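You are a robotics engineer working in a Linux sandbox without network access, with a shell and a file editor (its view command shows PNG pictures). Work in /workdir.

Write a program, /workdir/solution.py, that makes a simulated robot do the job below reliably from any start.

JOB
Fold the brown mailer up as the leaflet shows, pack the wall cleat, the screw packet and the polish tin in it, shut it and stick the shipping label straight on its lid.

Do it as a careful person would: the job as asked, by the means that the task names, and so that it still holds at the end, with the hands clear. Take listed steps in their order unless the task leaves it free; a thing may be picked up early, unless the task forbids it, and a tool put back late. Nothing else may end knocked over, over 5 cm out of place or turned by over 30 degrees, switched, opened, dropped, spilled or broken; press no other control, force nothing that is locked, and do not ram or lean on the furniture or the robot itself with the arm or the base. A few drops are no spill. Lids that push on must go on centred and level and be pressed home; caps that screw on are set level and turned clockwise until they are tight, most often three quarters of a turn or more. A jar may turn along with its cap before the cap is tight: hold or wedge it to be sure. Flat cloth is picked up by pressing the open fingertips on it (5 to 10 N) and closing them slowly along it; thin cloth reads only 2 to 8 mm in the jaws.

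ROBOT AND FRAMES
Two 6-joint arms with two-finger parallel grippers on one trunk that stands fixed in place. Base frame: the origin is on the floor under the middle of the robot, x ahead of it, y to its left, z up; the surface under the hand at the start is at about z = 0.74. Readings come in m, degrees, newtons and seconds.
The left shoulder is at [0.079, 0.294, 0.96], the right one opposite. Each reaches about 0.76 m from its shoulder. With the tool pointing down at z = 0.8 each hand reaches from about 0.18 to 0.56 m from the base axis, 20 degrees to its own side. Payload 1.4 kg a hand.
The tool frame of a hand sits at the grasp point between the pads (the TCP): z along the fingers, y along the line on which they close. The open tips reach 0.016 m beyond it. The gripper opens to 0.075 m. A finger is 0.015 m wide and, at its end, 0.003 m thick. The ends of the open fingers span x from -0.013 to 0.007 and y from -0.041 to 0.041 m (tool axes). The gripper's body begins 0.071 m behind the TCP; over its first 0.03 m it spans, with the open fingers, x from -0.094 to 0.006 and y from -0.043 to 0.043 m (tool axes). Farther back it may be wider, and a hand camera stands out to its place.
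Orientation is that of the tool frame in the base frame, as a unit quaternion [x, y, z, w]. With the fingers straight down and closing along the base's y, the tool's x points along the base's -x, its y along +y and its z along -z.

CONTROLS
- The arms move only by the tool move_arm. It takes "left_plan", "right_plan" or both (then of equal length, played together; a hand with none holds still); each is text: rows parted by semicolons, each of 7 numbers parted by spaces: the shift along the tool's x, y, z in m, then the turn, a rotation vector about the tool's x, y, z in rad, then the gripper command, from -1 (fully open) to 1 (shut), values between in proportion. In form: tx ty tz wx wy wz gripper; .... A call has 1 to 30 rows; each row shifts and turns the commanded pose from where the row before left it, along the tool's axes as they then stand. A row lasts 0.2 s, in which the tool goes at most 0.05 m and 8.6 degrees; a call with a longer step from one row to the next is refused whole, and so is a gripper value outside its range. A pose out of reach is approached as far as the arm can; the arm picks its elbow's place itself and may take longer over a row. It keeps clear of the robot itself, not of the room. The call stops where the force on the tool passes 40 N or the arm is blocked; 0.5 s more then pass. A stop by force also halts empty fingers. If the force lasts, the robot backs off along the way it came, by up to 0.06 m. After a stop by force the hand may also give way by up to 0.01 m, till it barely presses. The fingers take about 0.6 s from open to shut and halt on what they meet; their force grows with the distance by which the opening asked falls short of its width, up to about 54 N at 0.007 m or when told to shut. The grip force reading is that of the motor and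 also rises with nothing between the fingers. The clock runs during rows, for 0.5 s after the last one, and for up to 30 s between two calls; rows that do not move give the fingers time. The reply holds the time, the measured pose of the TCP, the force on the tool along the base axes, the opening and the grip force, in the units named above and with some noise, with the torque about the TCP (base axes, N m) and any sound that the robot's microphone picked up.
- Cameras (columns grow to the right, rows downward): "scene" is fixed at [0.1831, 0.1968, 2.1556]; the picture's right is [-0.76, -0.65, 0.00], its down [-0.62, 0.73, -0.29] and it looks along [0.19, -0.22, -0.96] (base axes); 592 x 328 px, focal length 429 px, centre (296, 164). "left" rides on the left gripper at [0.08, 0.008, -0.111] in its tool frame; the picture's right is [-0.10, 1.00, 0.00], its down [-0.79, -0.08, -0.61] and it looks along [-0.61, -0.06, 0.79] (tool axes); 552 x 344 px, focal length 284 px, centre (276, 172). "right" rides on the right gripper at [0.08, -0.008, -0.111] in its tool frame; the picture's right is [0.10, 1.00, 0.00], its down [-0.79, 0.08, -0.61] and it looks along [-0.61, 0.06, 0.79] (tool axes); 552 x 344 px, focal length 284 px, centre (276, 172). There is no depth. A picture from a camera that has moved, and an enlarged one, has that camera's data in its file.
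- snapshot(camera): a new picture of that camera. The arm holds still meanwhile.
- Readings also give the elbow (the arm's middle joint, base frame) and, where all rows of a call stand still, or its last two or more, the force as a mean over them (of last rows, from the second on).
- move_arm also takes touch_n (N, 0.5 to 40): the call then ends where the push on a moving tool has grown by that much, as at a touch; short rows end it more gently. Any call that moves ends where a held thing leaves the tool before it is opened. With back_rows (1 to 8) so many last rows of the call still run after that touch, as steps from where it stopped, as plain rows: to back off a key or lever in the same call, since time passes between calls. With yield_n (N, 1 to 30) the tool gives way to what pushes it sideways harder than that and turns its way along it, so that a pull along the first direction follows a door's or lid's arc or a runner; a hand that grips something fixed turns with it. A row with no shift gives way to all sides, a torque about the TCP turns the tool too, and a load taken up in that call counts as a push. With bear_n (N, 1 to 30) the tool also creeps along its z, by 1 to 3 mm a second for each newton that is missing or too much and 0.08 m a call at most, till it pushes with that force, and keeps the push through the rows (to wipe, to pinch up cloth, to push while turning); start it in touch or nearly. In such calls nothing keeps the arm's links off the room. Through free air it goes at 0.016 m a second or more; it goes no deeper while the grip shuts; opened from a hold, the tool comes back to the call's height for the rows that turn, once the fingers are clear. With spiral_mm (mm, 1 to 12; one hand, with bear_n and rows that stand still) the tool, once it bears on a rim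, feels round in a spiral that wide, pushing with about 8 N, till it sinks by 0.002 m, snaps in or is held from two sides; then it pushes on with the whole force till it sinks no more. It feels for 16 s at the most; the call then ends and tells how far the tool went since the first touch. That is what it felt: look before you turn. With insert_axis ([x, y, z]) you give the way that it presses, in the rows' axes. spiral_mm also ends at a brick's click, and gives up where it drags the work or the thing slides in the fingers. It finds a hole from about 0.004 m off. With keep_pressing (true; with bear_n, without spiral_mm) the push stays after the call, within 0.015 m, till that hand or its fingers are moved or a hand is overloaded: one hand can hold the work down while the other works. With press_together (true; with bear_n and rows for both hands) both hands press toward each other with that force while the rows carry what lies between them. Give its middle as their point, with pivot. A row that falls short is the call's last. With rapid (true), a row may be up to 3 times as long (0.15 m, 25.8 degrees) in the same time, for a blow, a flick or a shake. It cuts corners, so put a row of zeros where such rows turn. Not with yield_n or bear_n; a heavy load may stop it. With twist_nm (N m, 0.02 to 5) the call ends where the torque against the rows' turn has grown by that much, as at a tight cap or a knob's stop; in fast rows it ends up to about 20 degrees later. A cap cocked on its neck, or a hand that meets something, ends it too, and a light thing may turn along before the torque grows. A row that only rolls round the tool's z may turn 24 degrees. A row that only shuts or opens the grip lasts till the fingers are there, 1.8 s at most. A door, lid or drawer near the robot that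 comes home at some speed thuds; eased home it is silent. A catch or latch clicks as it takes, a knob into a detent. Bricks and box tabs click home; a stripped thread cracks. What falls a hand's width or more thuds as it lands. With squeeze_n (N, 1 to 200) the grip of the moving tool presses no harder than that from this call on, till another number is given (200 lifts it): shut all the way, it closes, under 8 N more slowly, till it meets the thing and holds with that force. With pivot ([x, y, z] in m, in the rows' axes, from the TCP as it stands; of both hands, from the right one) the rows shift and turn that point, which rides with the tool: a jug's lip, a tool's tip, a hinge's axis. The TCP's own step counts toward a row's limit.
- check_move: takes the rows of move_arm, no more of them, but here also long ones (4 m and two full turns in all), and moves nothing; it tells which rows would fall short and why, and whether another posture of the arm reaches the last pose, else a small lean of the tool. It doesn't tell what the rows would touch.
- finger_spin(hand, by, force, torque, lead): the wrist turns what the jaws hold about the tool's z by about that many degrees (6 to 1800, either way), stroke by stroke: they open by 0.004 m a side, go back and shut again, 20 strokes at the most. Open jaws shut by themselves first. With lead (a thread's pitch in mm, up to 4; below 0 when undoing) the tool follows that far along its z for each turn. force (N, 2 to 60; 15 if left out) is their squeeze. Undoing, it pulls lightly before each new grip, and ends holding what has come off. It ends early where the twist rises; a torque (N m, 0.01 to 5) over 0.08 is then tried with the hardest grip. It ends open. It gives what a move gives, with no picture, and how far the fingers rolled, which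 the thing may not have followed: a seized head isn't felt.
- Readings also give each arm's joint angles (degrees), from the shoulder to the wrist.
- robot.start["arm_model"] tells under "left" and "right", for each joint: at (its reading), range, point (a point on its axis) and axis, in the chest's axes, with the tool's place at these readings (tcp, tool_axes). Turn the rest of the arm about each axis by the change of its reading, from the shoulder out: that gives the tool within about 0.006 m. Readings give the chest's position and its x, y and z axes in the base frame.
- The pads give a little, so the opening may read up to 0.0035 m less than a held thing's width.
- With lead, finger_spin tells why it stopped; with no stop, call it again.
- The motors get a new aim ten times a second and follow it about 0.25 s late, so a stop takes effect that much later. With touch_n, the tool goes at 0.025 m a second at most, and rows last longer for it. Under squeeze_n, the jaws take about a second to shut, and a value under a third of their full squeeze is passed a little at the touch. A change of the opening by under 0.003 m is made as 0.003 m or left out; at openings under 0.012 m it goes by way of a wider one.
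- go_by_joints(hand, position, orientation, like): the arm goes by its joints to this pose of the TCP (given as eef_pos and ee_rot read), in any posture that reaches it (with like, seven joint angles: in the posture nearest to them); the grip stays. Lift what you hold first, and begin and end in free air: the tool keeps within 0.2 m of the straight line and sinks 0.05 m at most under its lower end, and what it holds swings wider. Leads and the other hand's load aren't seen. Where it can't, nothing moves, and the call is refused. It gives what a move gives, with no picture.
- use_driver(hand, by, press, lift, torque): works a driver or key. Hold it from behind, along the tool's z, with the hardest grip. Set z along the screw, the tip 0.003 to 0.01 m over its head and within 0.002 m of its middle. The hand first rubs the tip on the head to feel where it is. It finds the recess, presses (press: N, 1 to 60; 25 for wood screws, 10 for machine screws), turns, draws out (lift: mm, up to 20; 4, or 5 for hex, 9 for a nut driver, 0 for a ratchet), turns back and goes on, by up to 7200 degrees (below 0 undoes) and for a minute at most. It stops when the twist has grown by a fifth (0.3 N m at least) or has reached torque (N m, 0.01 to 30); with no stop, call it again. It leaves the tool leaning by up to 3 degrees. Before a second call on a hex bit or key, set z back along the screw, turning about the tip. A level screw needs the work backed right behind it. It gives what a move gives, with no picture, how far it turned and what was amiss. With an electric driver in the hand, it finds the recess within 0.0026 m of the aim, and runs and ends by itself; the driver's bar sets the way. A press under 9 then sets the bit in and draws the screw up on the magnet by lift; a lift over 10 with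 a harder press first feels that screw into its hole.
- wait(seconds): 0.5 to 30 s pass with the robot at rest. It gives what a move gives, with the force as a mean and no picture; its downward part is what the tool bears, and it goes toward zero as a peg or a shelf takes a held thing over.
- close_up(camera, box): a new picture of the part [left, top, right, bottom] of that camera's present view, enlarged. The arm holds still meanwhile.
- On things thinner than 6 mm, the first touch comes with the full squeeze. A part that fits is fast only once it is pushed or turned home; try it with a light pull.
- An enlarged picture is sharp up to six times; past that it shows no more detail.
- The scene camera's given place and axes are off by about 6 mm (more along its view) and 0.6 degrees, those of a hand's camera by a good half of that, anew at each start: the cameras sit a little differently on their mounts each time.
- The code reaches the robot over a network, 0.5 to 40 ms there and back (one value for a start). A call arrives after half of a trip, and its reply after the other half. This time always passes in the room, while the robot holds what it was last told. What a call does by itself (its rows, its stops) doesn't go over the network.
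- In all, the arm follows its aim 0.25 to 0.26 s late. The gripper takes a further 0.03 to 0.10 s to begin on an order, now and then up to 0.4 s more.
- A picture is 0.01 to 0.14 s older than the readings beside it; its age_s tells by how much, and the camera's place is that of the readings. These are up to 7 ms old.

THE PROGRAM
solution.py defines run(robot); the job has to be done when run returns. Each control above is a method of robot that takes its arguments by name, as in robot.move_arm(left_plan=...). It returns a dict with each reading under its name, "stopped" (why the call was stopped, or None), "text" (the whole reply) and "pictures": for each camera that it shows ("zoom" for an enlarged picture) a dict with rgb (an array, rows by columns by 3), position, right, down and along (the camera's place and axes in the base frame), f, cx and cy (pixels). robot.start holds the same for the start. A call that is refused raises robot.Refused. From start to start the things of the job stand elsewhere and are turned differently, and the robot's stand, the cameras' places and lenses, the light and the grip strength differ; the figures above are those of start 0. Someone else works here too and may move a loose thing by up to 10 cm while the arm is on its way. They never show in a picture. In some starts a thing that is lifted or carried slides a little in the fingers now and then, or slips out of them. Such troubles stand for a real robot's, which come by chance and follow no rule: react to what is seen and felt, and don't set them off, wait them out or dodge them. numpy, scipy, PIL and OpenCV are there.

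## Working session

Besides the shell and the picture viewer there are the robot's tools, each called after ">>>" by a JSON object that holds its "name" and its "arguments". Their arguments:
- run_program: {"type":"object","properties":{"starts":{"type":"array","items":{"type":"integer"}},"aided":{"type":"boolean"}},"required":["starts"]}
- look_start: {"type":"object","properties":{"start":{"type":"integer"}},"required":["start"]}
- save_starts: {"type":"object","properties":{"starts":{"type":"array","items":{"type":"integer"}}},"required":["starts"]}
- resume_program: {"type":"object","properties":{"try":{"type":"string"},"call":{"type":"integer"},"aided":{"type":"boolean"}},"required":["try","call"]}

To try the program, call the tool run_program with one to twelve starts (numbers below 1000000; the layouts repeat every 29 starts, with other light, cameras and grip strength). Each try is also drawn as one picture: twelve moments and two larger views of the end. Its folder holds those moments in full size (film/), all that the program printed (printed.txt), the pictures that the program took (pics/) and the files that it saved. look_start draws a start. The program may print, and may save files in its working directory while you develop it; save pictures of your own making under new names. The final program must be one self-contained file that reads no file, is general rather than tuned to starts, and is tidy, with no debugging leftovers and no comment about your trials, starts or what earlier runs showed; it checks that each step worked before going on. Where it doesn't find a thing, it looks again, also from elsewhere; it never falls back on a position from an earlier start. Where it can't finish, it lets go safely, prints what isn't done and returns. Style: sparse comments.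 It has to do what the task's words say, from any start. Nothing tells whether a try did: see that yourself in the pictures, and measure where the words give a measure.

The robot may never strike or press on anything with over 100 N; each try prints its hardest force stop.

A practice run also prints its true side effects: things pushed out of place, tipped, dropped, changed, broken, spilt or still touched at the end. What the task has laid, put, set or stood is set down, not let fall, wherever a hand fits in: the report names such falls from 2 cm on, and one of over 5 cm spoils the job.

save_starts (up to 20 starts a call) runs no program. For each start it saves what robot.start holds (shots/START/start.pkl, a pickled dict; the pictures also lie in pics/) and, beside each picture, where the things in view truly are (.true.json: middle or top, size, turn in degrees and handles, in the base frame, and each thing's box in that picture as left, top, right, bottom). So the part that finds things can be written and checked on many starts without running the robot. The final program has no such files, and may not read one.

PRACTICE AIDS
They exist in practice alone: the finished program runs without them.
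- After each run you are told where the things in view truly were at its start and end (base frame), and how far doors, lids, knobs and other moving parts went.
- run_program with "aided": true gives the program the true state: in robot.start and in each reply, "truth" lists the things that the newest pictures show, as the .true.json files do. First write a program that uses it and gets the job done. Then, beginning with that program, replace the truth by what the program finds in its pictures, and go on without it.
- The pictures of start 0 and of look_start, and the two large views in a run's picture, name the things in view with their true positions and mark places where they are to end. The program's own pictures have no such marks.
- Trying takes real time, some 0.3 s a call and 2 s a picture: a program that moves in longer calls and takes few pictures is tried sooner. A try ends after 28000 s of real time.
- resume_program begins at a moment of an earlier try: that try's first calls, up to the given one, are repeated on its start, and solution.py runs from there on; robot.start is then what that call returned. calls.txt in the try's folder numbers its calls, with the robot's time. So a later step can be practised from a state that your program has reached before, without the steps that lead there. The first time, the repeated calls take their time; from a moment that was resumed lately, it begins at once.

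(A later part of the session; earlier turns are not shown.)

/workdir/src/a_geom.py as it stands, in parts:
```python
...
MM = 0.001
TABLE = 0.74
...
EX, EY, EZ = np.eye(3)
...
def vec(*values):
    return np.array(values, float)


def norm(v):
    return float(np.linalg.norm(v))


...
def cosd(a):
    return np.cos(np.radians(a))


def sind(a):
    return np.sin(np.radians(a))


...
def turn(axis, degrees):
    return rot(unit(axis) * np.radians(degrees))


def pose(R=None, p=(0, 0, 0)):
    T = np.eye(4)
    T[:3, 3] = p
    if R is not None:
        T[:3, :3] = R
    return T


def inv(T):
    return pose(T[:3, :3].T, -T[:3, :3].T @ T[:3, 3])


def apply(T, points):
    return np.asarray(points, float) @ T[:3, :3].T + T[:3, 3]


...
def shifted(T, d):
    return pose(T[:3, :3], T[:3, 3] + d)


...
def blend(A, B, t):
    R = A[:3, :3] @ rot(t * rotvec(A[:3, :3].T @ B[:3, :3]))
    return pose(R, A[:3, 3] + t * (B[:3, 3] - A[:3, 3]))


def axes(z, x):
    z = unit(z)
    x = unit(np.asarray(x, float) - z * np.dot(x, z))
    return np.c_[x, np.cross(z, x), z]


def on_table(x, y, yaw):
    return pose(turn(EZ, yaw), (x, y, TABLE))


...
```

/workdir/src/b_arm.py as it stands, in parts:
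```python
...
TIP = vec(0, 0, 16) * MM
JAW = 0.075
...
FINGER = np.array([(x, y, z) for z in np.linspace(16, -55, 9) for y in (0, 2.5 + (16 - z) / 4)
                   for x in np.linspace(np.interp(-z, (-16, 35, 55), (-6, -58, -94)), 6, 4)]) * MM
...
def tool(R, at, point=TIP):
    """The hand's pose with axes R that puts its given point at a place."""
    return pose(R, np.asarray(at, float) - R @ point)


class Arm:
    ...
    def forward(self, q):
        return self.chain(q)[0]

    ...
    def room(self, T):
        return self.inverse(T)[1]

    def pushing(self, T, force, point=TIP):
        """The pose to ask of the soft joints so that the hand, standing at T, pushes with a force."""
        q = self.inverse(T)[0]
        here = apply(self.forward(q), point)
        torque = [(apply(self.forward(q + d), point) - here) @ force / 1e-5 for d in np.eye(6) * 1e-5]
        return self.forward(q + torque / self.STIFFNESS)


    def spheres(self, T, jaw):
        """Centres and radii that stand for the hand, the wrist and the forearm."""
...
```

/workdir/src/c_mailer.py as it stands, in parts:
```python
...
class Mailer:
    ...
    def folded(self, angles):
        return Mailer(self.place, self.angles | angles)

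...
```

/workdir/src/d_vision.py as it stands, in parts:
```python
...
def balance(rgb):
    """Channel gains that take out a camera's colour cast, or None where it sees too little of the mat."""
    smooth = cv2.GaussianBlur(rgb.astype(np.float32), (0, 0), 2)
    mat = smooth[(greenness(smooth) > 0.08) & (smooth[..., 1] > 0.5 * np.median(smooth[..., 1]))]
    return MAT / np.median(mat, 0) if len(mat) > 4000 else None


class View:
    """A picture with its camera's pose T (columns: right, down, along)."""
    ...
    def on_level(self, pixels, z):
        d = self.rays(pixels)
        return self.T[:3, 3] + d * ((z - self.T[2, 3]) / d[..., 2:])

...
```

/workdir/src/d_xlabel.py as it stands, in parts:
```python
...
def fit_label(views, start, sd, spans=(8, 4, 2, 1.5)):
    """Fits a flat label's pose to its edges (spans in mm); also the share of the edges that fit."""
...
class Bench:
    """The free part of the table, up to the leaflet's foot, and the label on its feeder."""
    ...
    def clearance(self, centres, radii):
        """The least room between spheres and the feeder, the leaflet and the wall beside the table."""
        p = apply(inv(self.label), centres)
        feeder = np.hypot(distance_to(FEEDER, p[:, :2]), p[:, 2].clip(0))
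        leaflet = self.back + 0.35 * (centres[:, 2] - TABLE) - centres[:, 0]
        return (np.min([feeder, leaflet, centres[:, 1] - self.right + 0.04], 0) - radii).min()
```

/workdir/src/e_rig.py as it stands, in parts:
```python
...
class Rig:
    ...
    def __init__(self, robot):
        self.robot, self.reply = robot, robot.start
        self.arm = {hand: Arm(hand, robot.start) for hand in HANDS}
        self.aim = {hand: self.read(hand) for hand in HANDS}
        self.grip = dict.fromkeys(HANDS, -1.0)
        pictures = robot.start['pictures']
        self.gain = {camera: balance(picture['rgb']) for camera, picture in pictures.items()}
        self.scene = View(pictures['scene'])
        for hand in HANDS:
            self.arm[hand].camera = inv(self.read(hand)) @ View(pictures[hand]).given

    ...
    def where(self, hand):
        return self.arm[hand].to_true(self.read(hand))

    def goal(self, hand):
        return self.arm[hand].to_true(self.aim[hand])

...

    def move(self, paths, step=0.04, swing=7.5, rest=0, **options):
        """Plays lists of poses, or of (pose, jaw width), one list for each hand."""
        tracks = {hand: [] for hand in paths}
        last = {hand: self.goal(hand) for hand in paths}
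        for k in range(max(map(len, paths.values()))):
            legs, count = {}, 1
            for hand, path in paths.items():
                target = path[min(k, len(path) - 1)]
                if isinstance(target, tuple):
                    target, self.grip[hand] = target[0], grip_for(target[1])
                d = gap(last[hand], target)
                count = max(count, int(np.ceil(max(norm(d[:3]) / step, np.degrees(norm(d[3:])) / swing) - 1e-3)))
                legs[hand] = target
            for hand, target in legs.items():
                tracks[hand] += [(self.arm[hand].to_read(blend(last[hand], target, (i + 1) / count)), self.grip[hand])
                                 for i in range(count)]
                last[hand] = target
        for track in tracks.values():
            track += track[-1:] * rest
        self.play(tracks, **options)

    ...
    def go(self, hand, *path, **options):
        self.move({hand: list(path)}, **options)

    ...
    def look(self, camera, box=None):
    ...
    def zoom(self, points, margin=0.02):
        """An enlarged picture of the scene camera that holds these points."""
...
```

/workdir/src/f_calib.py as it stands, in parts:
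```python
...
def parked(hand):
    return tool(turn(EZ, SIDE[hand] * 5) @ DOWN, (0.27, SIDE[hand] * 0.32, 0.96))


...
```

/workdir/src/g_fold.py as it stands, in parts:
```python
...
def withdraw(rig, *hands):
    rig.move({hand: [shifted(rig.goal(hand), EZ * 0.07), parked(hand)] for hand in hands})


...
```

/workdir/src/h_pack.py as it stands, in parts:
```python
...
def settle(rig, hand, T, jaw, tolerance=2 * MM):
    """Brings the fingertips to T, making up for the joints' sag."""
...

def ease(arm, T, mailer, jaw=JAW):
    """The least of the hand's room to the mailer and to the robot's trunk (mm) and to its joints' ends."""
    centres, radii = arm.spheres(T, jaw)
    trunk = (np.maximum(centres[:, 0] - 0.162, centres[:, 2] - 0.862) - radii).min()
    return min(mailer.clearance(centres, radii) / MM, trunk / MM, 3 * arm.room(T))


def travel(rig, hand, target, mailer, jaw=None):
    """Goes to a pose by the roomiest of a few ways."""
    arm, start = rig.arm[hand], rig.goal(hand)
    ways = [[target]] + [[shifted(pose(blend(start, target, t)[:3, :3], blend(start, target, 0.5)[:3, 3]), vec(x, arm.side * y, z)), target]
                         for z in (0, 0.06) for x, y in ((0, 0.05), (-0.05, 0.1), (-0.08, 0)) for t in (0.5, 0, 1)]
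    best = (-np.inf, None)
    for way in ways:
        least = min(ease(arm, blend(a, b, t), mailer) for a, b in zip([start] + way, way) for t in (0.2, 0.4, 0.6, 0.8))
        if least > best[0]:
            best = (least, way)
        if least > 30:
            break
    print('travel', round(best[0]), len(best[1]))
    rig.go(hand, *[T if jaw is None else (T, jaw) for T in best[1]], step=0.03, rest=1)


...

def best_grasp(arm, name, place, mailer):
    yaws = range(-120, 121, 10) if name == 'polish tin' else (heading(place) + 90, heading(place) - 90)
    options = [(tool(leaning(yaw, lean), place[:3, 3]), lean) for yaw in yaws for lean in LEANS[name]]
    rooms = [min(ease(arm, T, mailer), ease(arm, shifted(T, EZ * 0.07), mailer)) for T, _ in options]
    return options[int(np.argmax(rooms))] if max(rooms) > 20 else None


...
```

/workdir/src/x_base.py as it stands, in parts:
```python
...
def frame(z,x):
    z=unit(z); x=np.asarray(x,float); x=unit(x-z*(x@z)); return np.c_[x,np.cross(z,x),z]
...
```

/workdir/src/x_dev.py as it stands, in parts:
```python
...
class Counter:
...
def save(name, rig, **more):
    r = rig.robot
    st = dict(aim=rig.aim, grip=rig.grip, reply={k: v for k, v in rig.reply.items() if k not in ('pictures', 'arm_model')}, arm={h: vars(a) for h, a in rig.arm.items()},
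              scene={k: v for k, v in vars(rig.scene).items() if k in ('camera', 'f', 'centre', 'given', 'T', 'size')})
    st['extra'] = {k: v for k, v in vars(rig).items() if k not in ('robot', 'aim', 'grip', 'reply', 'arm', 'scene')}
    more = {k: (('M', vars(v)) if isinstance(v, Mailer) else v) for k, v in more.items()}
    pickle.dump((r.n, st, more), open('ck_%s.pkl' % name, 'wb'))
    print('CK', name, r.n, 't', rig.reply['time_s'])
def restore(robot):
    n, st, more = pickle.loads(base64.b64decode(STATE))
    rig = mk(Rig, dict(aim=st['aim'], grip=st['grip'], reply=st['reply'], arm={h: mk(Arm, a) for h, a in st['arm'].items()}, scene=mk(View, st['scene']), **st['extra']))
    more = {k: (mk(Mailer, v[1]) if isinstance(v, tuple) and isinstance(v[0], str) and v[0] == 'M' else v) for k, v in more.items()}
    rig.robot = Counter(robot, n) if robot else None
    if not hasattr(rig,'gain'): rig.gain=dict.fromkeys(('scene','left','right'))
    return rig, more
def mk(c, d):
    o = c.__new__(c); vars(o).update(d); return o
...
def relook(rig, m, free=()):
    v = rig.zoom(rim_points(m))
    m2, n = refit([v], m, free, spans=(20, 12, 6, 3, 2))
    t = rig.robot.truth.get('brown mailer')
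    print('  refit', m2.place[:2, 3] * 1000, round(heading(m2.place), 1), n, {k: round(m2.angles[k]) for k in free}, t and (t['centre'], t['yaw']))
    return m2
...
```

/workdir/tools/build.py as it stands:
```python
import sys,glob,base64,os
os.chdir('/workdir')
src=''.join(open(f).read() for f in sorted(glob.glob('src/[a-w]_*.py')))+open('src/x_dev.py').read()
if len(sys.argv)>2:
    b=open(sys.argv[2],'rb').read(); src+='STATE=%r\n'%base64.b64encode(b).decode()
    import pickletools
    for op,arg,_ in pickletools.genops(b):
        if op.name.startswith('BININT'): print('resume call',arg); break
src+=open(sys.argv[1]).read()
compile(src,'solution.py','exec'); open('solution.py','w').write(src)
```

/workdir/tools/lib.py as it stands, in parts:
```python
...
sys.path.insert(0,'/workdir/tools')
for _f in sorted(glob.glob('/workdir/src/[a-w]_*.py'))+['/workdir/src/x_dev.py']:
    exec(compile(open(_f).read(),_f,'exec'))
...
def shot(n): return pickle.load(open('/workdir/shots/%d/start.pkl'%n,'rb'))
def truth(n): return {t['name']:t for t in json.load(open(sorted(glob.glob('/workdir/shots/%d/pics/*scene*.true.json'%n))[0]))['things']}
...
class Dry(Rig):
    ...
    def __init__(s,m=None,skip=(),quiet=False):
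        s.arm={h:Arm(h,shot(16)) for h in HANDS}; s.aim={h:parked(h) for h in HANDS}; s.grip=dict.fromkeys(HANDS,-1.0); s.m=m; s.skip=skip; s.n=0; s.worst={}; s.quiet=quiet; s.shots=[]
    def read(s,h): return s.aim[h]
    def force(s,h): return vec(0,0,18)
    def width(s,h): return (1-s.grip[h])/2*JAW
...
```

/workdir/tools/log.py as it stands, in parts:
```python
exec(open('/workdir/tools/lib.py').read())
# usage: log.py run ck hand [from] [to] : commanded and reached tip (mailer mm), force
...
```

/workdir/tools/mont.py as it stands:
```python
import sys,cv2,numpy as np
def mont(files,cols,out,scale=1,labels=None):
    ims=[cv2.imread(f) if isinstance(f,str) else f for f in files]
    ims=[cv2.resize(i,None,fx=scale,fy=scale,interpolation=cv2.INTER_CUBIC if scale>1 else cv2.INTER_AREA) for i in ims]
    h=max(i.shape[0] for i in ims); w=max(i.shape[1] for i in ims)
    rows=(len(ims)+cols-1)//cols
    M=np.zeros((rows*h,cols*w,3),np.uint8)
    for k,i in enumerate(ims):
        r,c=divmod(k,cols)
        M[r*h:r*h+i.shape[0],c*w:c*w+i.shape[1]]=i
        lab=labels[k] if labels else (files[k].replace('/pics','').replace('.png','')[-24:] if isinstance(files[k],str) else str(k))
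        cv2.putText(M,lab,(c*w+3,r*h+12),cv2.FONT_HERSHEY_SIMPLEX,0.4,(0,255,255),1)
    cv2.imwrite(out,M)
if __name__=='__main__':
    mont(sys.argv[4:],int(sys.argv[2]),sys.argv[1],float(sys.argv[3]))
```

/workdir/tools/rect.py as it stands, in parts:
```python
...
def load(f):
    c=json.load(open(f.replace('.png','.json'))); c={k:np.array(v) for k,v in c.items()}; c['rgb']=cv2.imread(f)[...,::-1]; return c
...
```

```bash
cd /workdir; python3 - <<'E'
p='src/b_arm.py'; s=open(p).read()
s=s.replace('''        return self.forward(q + torque / self.STIFFNESS)


    def spheres''','''        return self.forward(q + torque / self.STIFFNESS)

    def spheres''')
open(p,'w').write(s)
p='src/h_pack.py'; s=open(p).read()
a=s.index('def ease('); b=s.index('def travel')
s=s[:a]+s[b:]
s=s.replace("ease(arm, blend(a, b, t), mailer)","rig.ease(hand, blend(a, b, t), mailer)")
s=s.replace("def best_grasp(arm, name","def best_grasp(rig, name").replace("min(ease(arm, T, mailer), ease(arm, shifted(T, EZ * 0.07), mailer))","min(rig.ease('left', T, mailer), rig.ease('left', shifted(T, EZ * 0.07), mailer))").replace("best_grasp(arm, name, place","best_grasp(rig, name, place")
open(p,'w').write(s)
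p='src/e_rig.py'; s=open(p).read()
s=s.replace('''    def move(self, paths,''','''    def ease(self, hand, T, mailer=None, jaw=JAW):
        """The least of a hand's room to the things about it (mm) and to its joints' ends."""
        arm = self.arm[hand]
        centres, radii = arm.spheres(T, jaw)
        radii = radii - (np.linalg.norm(centres - T[:3, 3], axis=1) < 0.025 + jaw / 2) * 8 * MM
        trunk = np.maximum(centres[:, 0] - 0.162, centres[:, 2] - 0.862)
        rooms = [(trunk - radii).min(), (centres[:, 2] - radii - TABLE)[2 * len(FINGER):].min()]
        rooms += [thing.clearance(centres, radii) for thing in (mailer, self.bench) if thing]
        return min(min(rooms) / MM, 3 * arm.room(T))

    def move(self, paths,''').replace("        pictures = robot.start['pictures']\n","        self.bench = None\n        pictures = robot.start['pictures']\n")
open(p,'w').write(s)
p='src/x_dev.py'; s=open(p).read()
s=s.replace("    rig.robot = Counter(robot, n) if robot else None\n","    rig.robot = Counter(robot, n) if robot else None\n    rig.bench = mk(Bench, rig.bench) if getattr(rig, 'bench', None) else None\n")
s=s.replace("    more = {k: (('M'","    st['extra']['bench'] = rig.bench and vars(rig.bench)\n    more = {k: (('M'")
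open(p,'w').write(s)
p='tools/lib.py'; s=open(p).read()
s=s.replace("s.quiet=quiet; s.shots=[]","s.quiet=quiet; s.shots=[]; s.bench=None")
open(p,'w').write(s)
E
cat > src/j_label.py <<'E'


# ---------------------------------------------------------------- labelling

LABEL_SPOT = pose(None, vec(20, 0, 69.5) * MM)
FOLD, DEPTH = -16.7, 15  # where the label's free end bends, and how much of it the jaws take (mm)


def on_label(frame, grip, slope, y, z, off=0):
    """The pose with the fingers sloping down toward a label's far end, their tips off mm above a place."""
    roll, lean = grip
    R = frame[:3, :3] @ turn(EX, 90 - slope) @ turn(EY, lean) @ turn(EZ, roll) @ axes(-EZ, -EY)
    return tool(R, apply(frame, vec(np.clip(0.8 * lean, -28, 28), y + off * sind(slope), z + off * cosd(slope)) * MM))


def lifting(label, grip, slope):
    """Poses and jaw widths with which the lower finger lifts the label's free end until the jaws hold it."""
    wide = (DEPTH * sind(slope) + 10) / max(cosd(slope), 0.3) + 2
    wide, path = min(wide, 72), []
    for angle, jaw, off in [(0, wide, -12), (0, wide, 0)] + [
            (slope * t, np.interp(t, (0.4, 1), (wide, 12)), 2.5) for t in np.linspace(0.125, 1, 8)] + [
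            (slope, jaw, 2) for jaw in (8, 4, 0)]:
        y, z = vec(FOLD, 0) + (50 + FOLD) * vec(-cosd(angle), sind(angle)) + DEPTH * vec(cosd(slope), -sind(slope))
        path.append((on_label(label, grip, slope, y, z, off + jaw / 2), jaw * MM))
    return path


def bowed(frame, grip, slope, share):
    """The pose that holds the label with its far end down, from flat (0) to just touching (1)."""
    low = vec(50 - FOLD, 0) + (50 + FOLD - DEPTH) * vec(cosd(slope), sind(slope))
    angle = np.interp(share, (0, 1), (np.degrees(np.arctan2(low[1], low[0])) + 2, slope + 6 * cosd(slope)))
    reach = np.interp(share, (0, 0.5, 1), (norm(low), 0.3 * norm(low) + 0.7 * (100 - DEPTH), 100 - DEPTH))
    return on_label(frame, grip, slope, 50 - reach * cosd(angle), reach * sind(angle))
E
cat > src/x1.py <<'E'
def lab(rig,tag,cams=('scene',)):
    r=rig.robot
    for c in cams: rig.look(c)
    for k,v in rig.robot.truth.items():
        if k=='shipping label' and v['call']>=rig.robot.n-len(cams)+1: print('    ',r.n,tag,*[v[a] for a in ('centre','yaw','tilt','foot_top_z')],*[r.truth['brown mailer'][a] for a in('centre','yaw') if 'brown mailer' in r.truth])
def run(robot):
    rig,st=restore(robot); m=st['m']
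    m=relook(rig,m.folded({'lid':91,'back':91}))
    rig.go('right',shifted(parked('right'),vec(-0.04,0.15,0.03)))
    L=on_table(0.49,-0.328,-81); L[2,3]=0.815
    box=lambda L:apply(L,vec((-60,-60,0),(60,60,0),(60,-60,0),(-60,60,0))*MM)
    v=rig.zoom(box(L),0.01)
    L,share=fit_label([v],L,vec(.01,.01,1e-4,1e-4,1e-4,.1),spans=(14,8,4,2,1.5))
    F=L
    def say(tag,cam='right'):
        print(rig.width('right')*1000,rig.force('right'),apply(inv(F),apply(rig.where('right'),TIP))*1000,end=' ')
        lab(rig,tag,(cam,))
    grip,slope=(90,-20),75
    path=lifting(L,grip,slope)
    print([round(rig.ease('right',T,None,j)) for T,j in path])
    rig.go('right',(shifted(path[0][0],EZ*0.1),path[0][1]),shifted(path[0][0],EZ*0.02),rest=1)
    extra=settle(rig,'right',*path[0],1.5*MM); say('ready')
    path=[(shifted(T,extra),j) for T,j in path]
    for a,b in ((1,3),(3,6),(6,10),(10,12),(12,13)):
        rig.go('right',*path[a:b],step=0.003,rest=2); say(b)
    rig.go('right',*[shifted(bowed(L,grip,slope,t),extra) for t in (0.25,0.5,0.75,1)],step=0.004,rest=1); say('peeled')
    rig.go('right',shifted(rig.goal('right'),EZ*0.06),step=0.015,rest=1); say('up')
    save('lab1',rig,m=m,L=L)
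    F=P=m.place@LABEL_SPOT; slope=55
    T=bowed(P,grip,slope,1)
    rig.go('right',shifted(T,EZ*0.06),step=0.025,rest=1)
    extra=settle(rig,'right',shifted(T,EZ*0.012),0,1*MM); say('hover','scene')
    for t in (1,0.5,0):
        rig.go('right',*[shifted(bowed(P,grip,slope,u),extra) for u in (min(t+0.25,1),t)],step=0.004,rest=1); say(t,'scene')
    rig.zoom(box(P),0.06)
    rig.go('right',(rig.goal('right'),0.008),rest=3); say('open','scene')
    for y,z in ((-42,13),(-56,10),(-70,20)):
        rig.go('right',shifted(on_label(P,grip,slope,y,z),extra),step=0.004,rest=1); say('out','scene')
    withdraw(rig,'right'); rig.zoom(box(P),0.06)
E
python3 tools/build.py src/x1.py runs/063_start16/ck_shut.pkl
```

```text
resume call 364
```

>>> {"name": "resume_program", "arguments": {"try": "063_start16", "call": 364, "aided": true}}

```text
start 16: the program ran to its end; ended at 683 s after 43 calls; force stops 0; side effects: none; picture: runs/069_start16/film.png
truly, at the start (base frame, m): brown mailer middle [0.359, -0.008, 0.741], turned -86.0 degrees; wall cleat middle [0.361, 0.336, 0.748], turned 73.0 degrees; brown mailer inside top [0.363, -0.008, 0.743], turned -86.0 degrees; screw packet middle [0.631, 0.23, 0.748], turned -30.0 degrees; polish tin middle [0.496, 0.379, 0.748], turned -11.0 degrees; shipping label middle [0.49, -0.328, 0.815], turned -81.0 degrees; brown mailer left inner wall middle [0.345, 0.204, 0.741], turned to 0.0 degrees (shut 90.0, open 0.0); brown mailer left wall top middle [0.347, 0.167, 0.741], turned to 0.0 degrees (shut 90.0, open 0.0); brown mailer left outer wall middle [0.35, 0.129, 0.741], turned to 0.0 degrees (shut 90.0, open 0.0); brown mailer left front ear middle [0.252, 0.114, 0.741], turned to -0.0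 degrees (shut 90.0, open 0.0); brown mailer left back ear middle [0.449, 0.128, 0.741], turned to 0.0 degrees (shut 90.0, open 0.0); brown mailer right inner wall middle [0.373, -0.221, 0.741], turned to 0.0 degrees (shut 90.0, open 0.0); label feeder middle [0.522, -0.323, 0.777], turned -81.0 degrees; brown mailer left lid wing middle [0.55, 0.123, 0.741], turned to 0.0 degrees (shut 90.0, open 0.0); brown mailer front wall middle [0.26, -0.015, 0.741], turned to 0.0 degrees (shut 90.0, open 0.0); brown mailer right wall top middle [0.371, -0.184, 0.741], turned to 0.0 degrees (shut 90.0, open 0.0)
truly, at the end (base frame, m): brown mailer middle [0.341, -0.007, 0.741], turned -89.0 degrees; shipping label middle [0.33, -0.03, 0.81], turned -90.0 degrees; brown mailer left wall top middle [0.339, 0.093, 0.811], turned to 78.7 degrees (shut 90.0, open 0.0); brown mailer right wall top middle [0.342, -0.107, 0.811], turned to 81.7 degrees (shut 90.0, open 0.0); brown mailer left outer wall middle [0.339, 0.096, 0.776], turned to 89.7 degrees (shut 90.0, open 0.0); brown mailer left inner wall middle [0.34, 0.089, 0.778], turned to 100.6 degrees (shut 90.0, open 0.0); brown mailer left lid wing middle [0.34, 0.084, 0.783], turned to 92.5 degrees (shut 90.0, open 0.0); brown mailer right outer wall middle [0.342, -0.111, 0.776], turned to 89.7 degrees (shut 90.0, open 0.0); brown mailer right inner wall middle [0.342, -0.104, 0.777], turned to 97.6 degrees (shut 90.0, open 0.0); brown mailer right lid wing middle [0.342, -0.098, 0.783], turned to 92.7 degrees (shut 90.0, open 0.0); label feeder middle [0.522, -0.323, 0.777], turned -81.0 degrees; brown mailer lid middle [0.341, -0.007, 0.809], turned to 90.5 degrees (shut 90.0, open 0.0); brown mailer tuck flap middle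 [0.278, -0.008, 0.776], turned to 89.2 degrees (shut 90.0, open 0.0); brown mailer front wall middle [0.275, -0.008, 0.776], turned to 89.3 degrees (shut 90.0, open 0.0); brown mailer back wall middle [0.405, -0.007, 0.776], turned to 91.1 degrees (shut 90.0, open 0.0); fence lock lever middle [0.64, 0.56, 0.935], turned to -0.0 degrees (shut 0.0, open 75.0)
truly, parts that move: brown mailer left inner wall turns from 90 (shut) to 0 (open) degrees: 0 at the start, 0 to 100.6 on the way, 100.6 at the end; brown mailer left wall top turns from 90 (shut) to 0 (open) degrees: 0 at the start, 0 to 78.7 on the way, 78.7 at the end; brown mailer left outer wall turns from 90 (shut) to 0 (open) degrees: 0 at the start, 0 to 89.7 on the way, 89.7 at the end; brown mailer left front ear turns from 90 (shut) to 0 (open) degrees: -0 at the start, -0 to 89.6 on the way, 89.6 at the end; brown mailer left back ear turns from 90 (shut) to 0 (open) degrees: 0 at the start, 0 to 0 on the way, 0 at the end; brown mailer right inner wall turns from 90 (shut) to 0 (open) degrees: 0 at the start, 0 to 97.6 on the way, 97.6 at the end; brown mailer left lid wing turns from 90 (shut) to 0 (open) degrees: 0 at the start, 0 to 92.5 on the way, 92.5 at the end; brown mailer front wall turns from 90 (shut) to 0 (open) degrees: 0 at the start, 0 to 89.3 on the way, 89.3 at the end
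  refit [358.3  -0.9] -86.6 248 {} ([0.359, -0.008, 0.741], -88.0)
[97, 97, 97, 96, 96, 96, 97, 97, 97, 97, 97, 97, 97]
72.2 [-0.1  0.5  3.5] [-15.5 -21.5  -7.4]      372 ready [0.49, -0.328, 0.815] -81.0 0 [0.814, 0.816] [0.359, -0.008, 0.741] -88.0
72.2 [-3.6 -0.9 -0.4] [-14.7 -10.6  -2.1]      374 3 [0.49, -0.328, 0.817] -81.0 0 [0.815, 0.819] [0.359, -0.008, 0.741] -88.0
62.300000000000004 [ 1.4  0.1 -2.1] [-15.9  -9.5   9.5]      376 6 [0.492, -0.328, 0.825] -81.0 0 [0.815, 0.834] [0.359, -0.008, 0.741] -88.0
12.200000000000001 [ 4.2  0.6 -0.1] [-16.  -13.7  16.8]      378 10 [0.502, -0.327, 0.84] -81.0 32 [0.815, 0.864] [0.359, -0.008, 0.741] -88.0
0.2 [ 3.1  0.5 -0.7] [-15.7 -15.8  16.2]      380 12 [0.502, -0.326, 0.838] -82.0 22 [0.815, 0.86] [0.359, -0.008, 0.741] -88.0
0.4 [ 5.6  1.  -0.1] [-15.3 -16.2  16. ]      382 13 [0.502, -0.326, 0.838] -81.0 22 [0.815, 0.86] [0.359, -0.008, 0.741] -88.0
0.4 [-5.9 -1.5 -0.5] [-16.   30.9  82.2]      384 peeled [0.523, -0.321, 0.878] -81.0 77 [0.829, 0.927] [0.359, -0.008, 0.741] -88.0
0.4 [ 0.3  0.  -1.8] [-15.4  30.3 137.4]      386 up [0.522, -0.321, 0.932] -81.0 78 [0.883, 0.981] [0.359, -0.008, 0.741] -88.0
CK lab1 386 t 659.1
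0.4 [ 0.2 -0.9  2. ] [-15.5   5.7  84.8]      390 hover [0.372, -0.028, 0.873] -88.0 62 [0.83, 0.917] [0.359, -0.008, 0.741] -88.0
0.4 [ 0.5 -0.1  1.4] [-15.7   6.2  72.8]      392 1 [0.372, -0.028, 0.861] -88.0 62 [0.817, 0.905] [0.359, -0.008, 0.741] -88.0
0.4 [0.8 0.6 0.7] [-15.2 -16.4  48.8]      394 0.5 [0.36, -0.029, 0.846] -88.0 44 [0.811, 0.881] [0.359, -0.008, 0.741] -88.0
0.4 [-0.2 -0.2  1.1] [-14.6 -26.5  18.8]      396 0 [0.357, -0.03, 0.83] -88.0 21 [0.81, 0.851] [0.359, -0.008, 0.741] -88.0
8.3 [-0.7 -3.   1.1] [-15.3 -27.6  16.9]      399 open [0.354, -0.03, 0.828] -88.0 12 [0.81, 0.846] [0.357, -0.008, 0.741] -88.0
8.3 [ 1.4  3.5 -0.3] [-15.2 -40.4  12.2]      401 out [0.348, -0.03, 0.823] -89.0 6 [0.81, 0.835] [0.356, -0.007, 0.741] -88.0
8.5 [2.4 4.8 0.3] [-14.8 -52.3   9.9]      403 out [0.34, -0.03, 0.819] -89.0 2 [0.809, 0.829] [0.348, -0.008, 0.741] -89.0
8.3 [ 1.8  4.8 -2.7] [-16.  -67.4  18.5]      405 out [0.332, -0.03, 0.819] -90.0 2 [0.81, 0.828] [0.341, -0.007, 0.741] -89.0
```

```bash
cd /workdir; cat > /tmp/t.py <<'E'
exec(open('/workdir/tools/lib.py').read())
for n in (17,104,133,249,307,16,21,9):
    s=shot(n); T={}
    for f in glob.glob('shots/%d/pics/*.true.json'%n): T.update({t['name']:t for t in json.load(open(f))['things']})
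    p=s['pictures']['scene']; b=Bench([View(p,balance(p['rgb']))])
    print(n,s['left_eef_pos'],s['right_eef_pos'],round(b.front,2),round(b.left,2),[(k,t['centre'],t.get('size')) for k,t in T.items() if not any(w in k for w in ('mailer','label','cleat','packet','tin'))])
mont(['shots/17/pics/000_scene.png','shots/17/pics/000_left.png','shots/249/pics/000_scene.png','shots/307/pics/000_scene.png'],2,'v/a.png')
E
python3 /tmp/t.py
```

```text
17 [0.2935, 0.4055, 0.9534] [0.2133, -0.5053, 1.0053] 0.32 0.24 [('fence lock lever', [0.69, 0.36, 0.935], None)]
104 [0.2936, 0.4057, 0.9535] [0.3218, -0.2295, 0.9556] 0.31 0.25 []
133 [0.2934, 0.4052, 0.9531] [0.3591, -0.3303, 0.9556] 0.31 0.24 []
249 [0.2928, 0.4049, 0.953] [0.2134, -0.5055, 1.008] 0.34 0.24 [('fence lock lever', [0.69, 0.36, 0.935], None)]
307 [0.2925, 0.4053, 0.9799] [0.3153, -0.2386, 0.9844] 0.3 0.24 []
16 [0.3287, 0.2213, 0.9555] [0.2857, -0.4197, 0.9542] 0.26 0.44 []
21 [0.2628, 0.4584, 1.0176] [0.3101, -0.124, 0.9824] 0.26 0.34 []
9 [0.2765, 0.5753, 0.9558] [0.3203, -0.0936, 0.9561] 0.25 0.44 []
```

View /workdir/v/a.png

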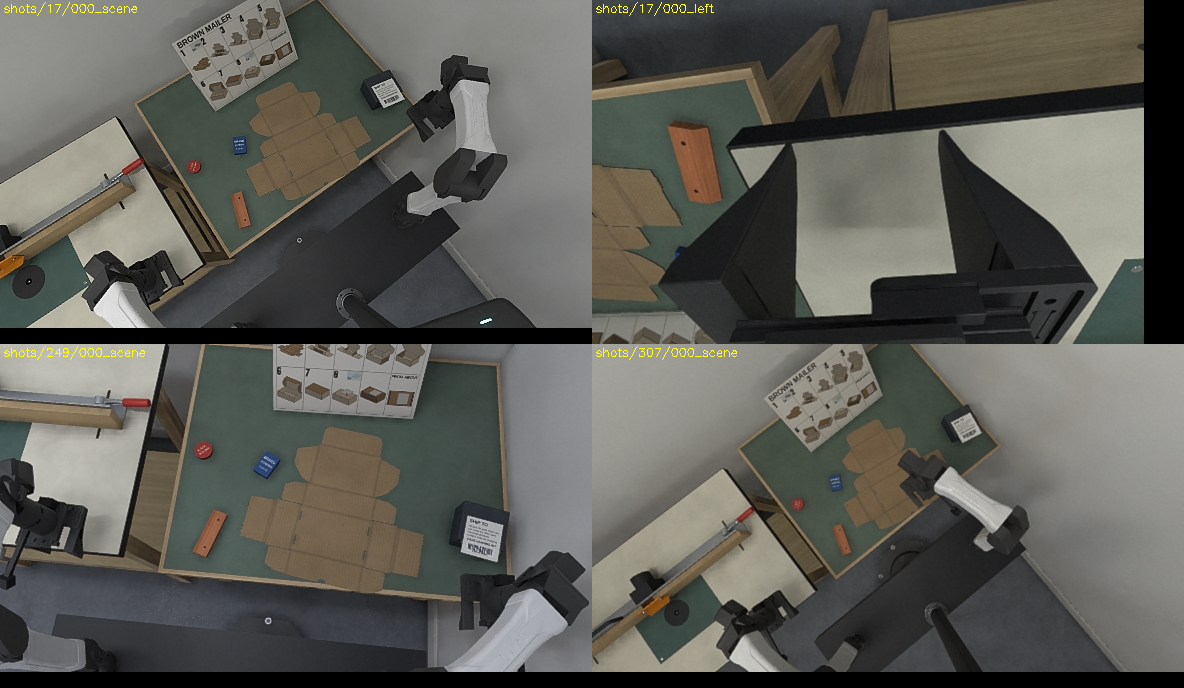

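```bash
cd /workdir; cat > /tmp/t.py <<'E'
exec(open('/workdir/tools/lib.py').read())
np.set_printoptions(precision=3)
s=shot(17); a,b=View(s['pictures']['scene']),View(s['pictures']['left'])
for z in (0.84,0.86,0.88,0.9): print(z,a.on_level(vec(205,265),z),b.on_level(vec(136,147),z),a.on_level(vec(118,118),z))
print(a.on_level(vec((378,160),(485,275)),0)); v=View(shot(249)['pictures']['scene']); print(v.on_level(vec((428,262),(428,300)),0))
E
python3 /tmp/t.py
```

```text
0.84 [0.317 0.309 0.84 ] [0.343 0.27  0.84 ] [0.952 0.305 0.84 ]
0.86 [0.314 0.304 0.86 ] [0.332 0.283 0.86 ] [0.937 0.3   0.86 ]
0.88 [0.311 0.299 0.88 ] [0.32  0.295 0.88 ] [0.922 0.295 0.88 ]
0.9 [0.309 0.294 0.9  ] [0.309 0.308 0.9  ] [0.907 0.29  0.9  ]
[[ 0.334 -0.72   0.   ]
 [-0.567 -0.773  0.   ]]
[[ 0.383 -0.708  0.   ]
 [ 0.223 -0.707  0.   ]]
```

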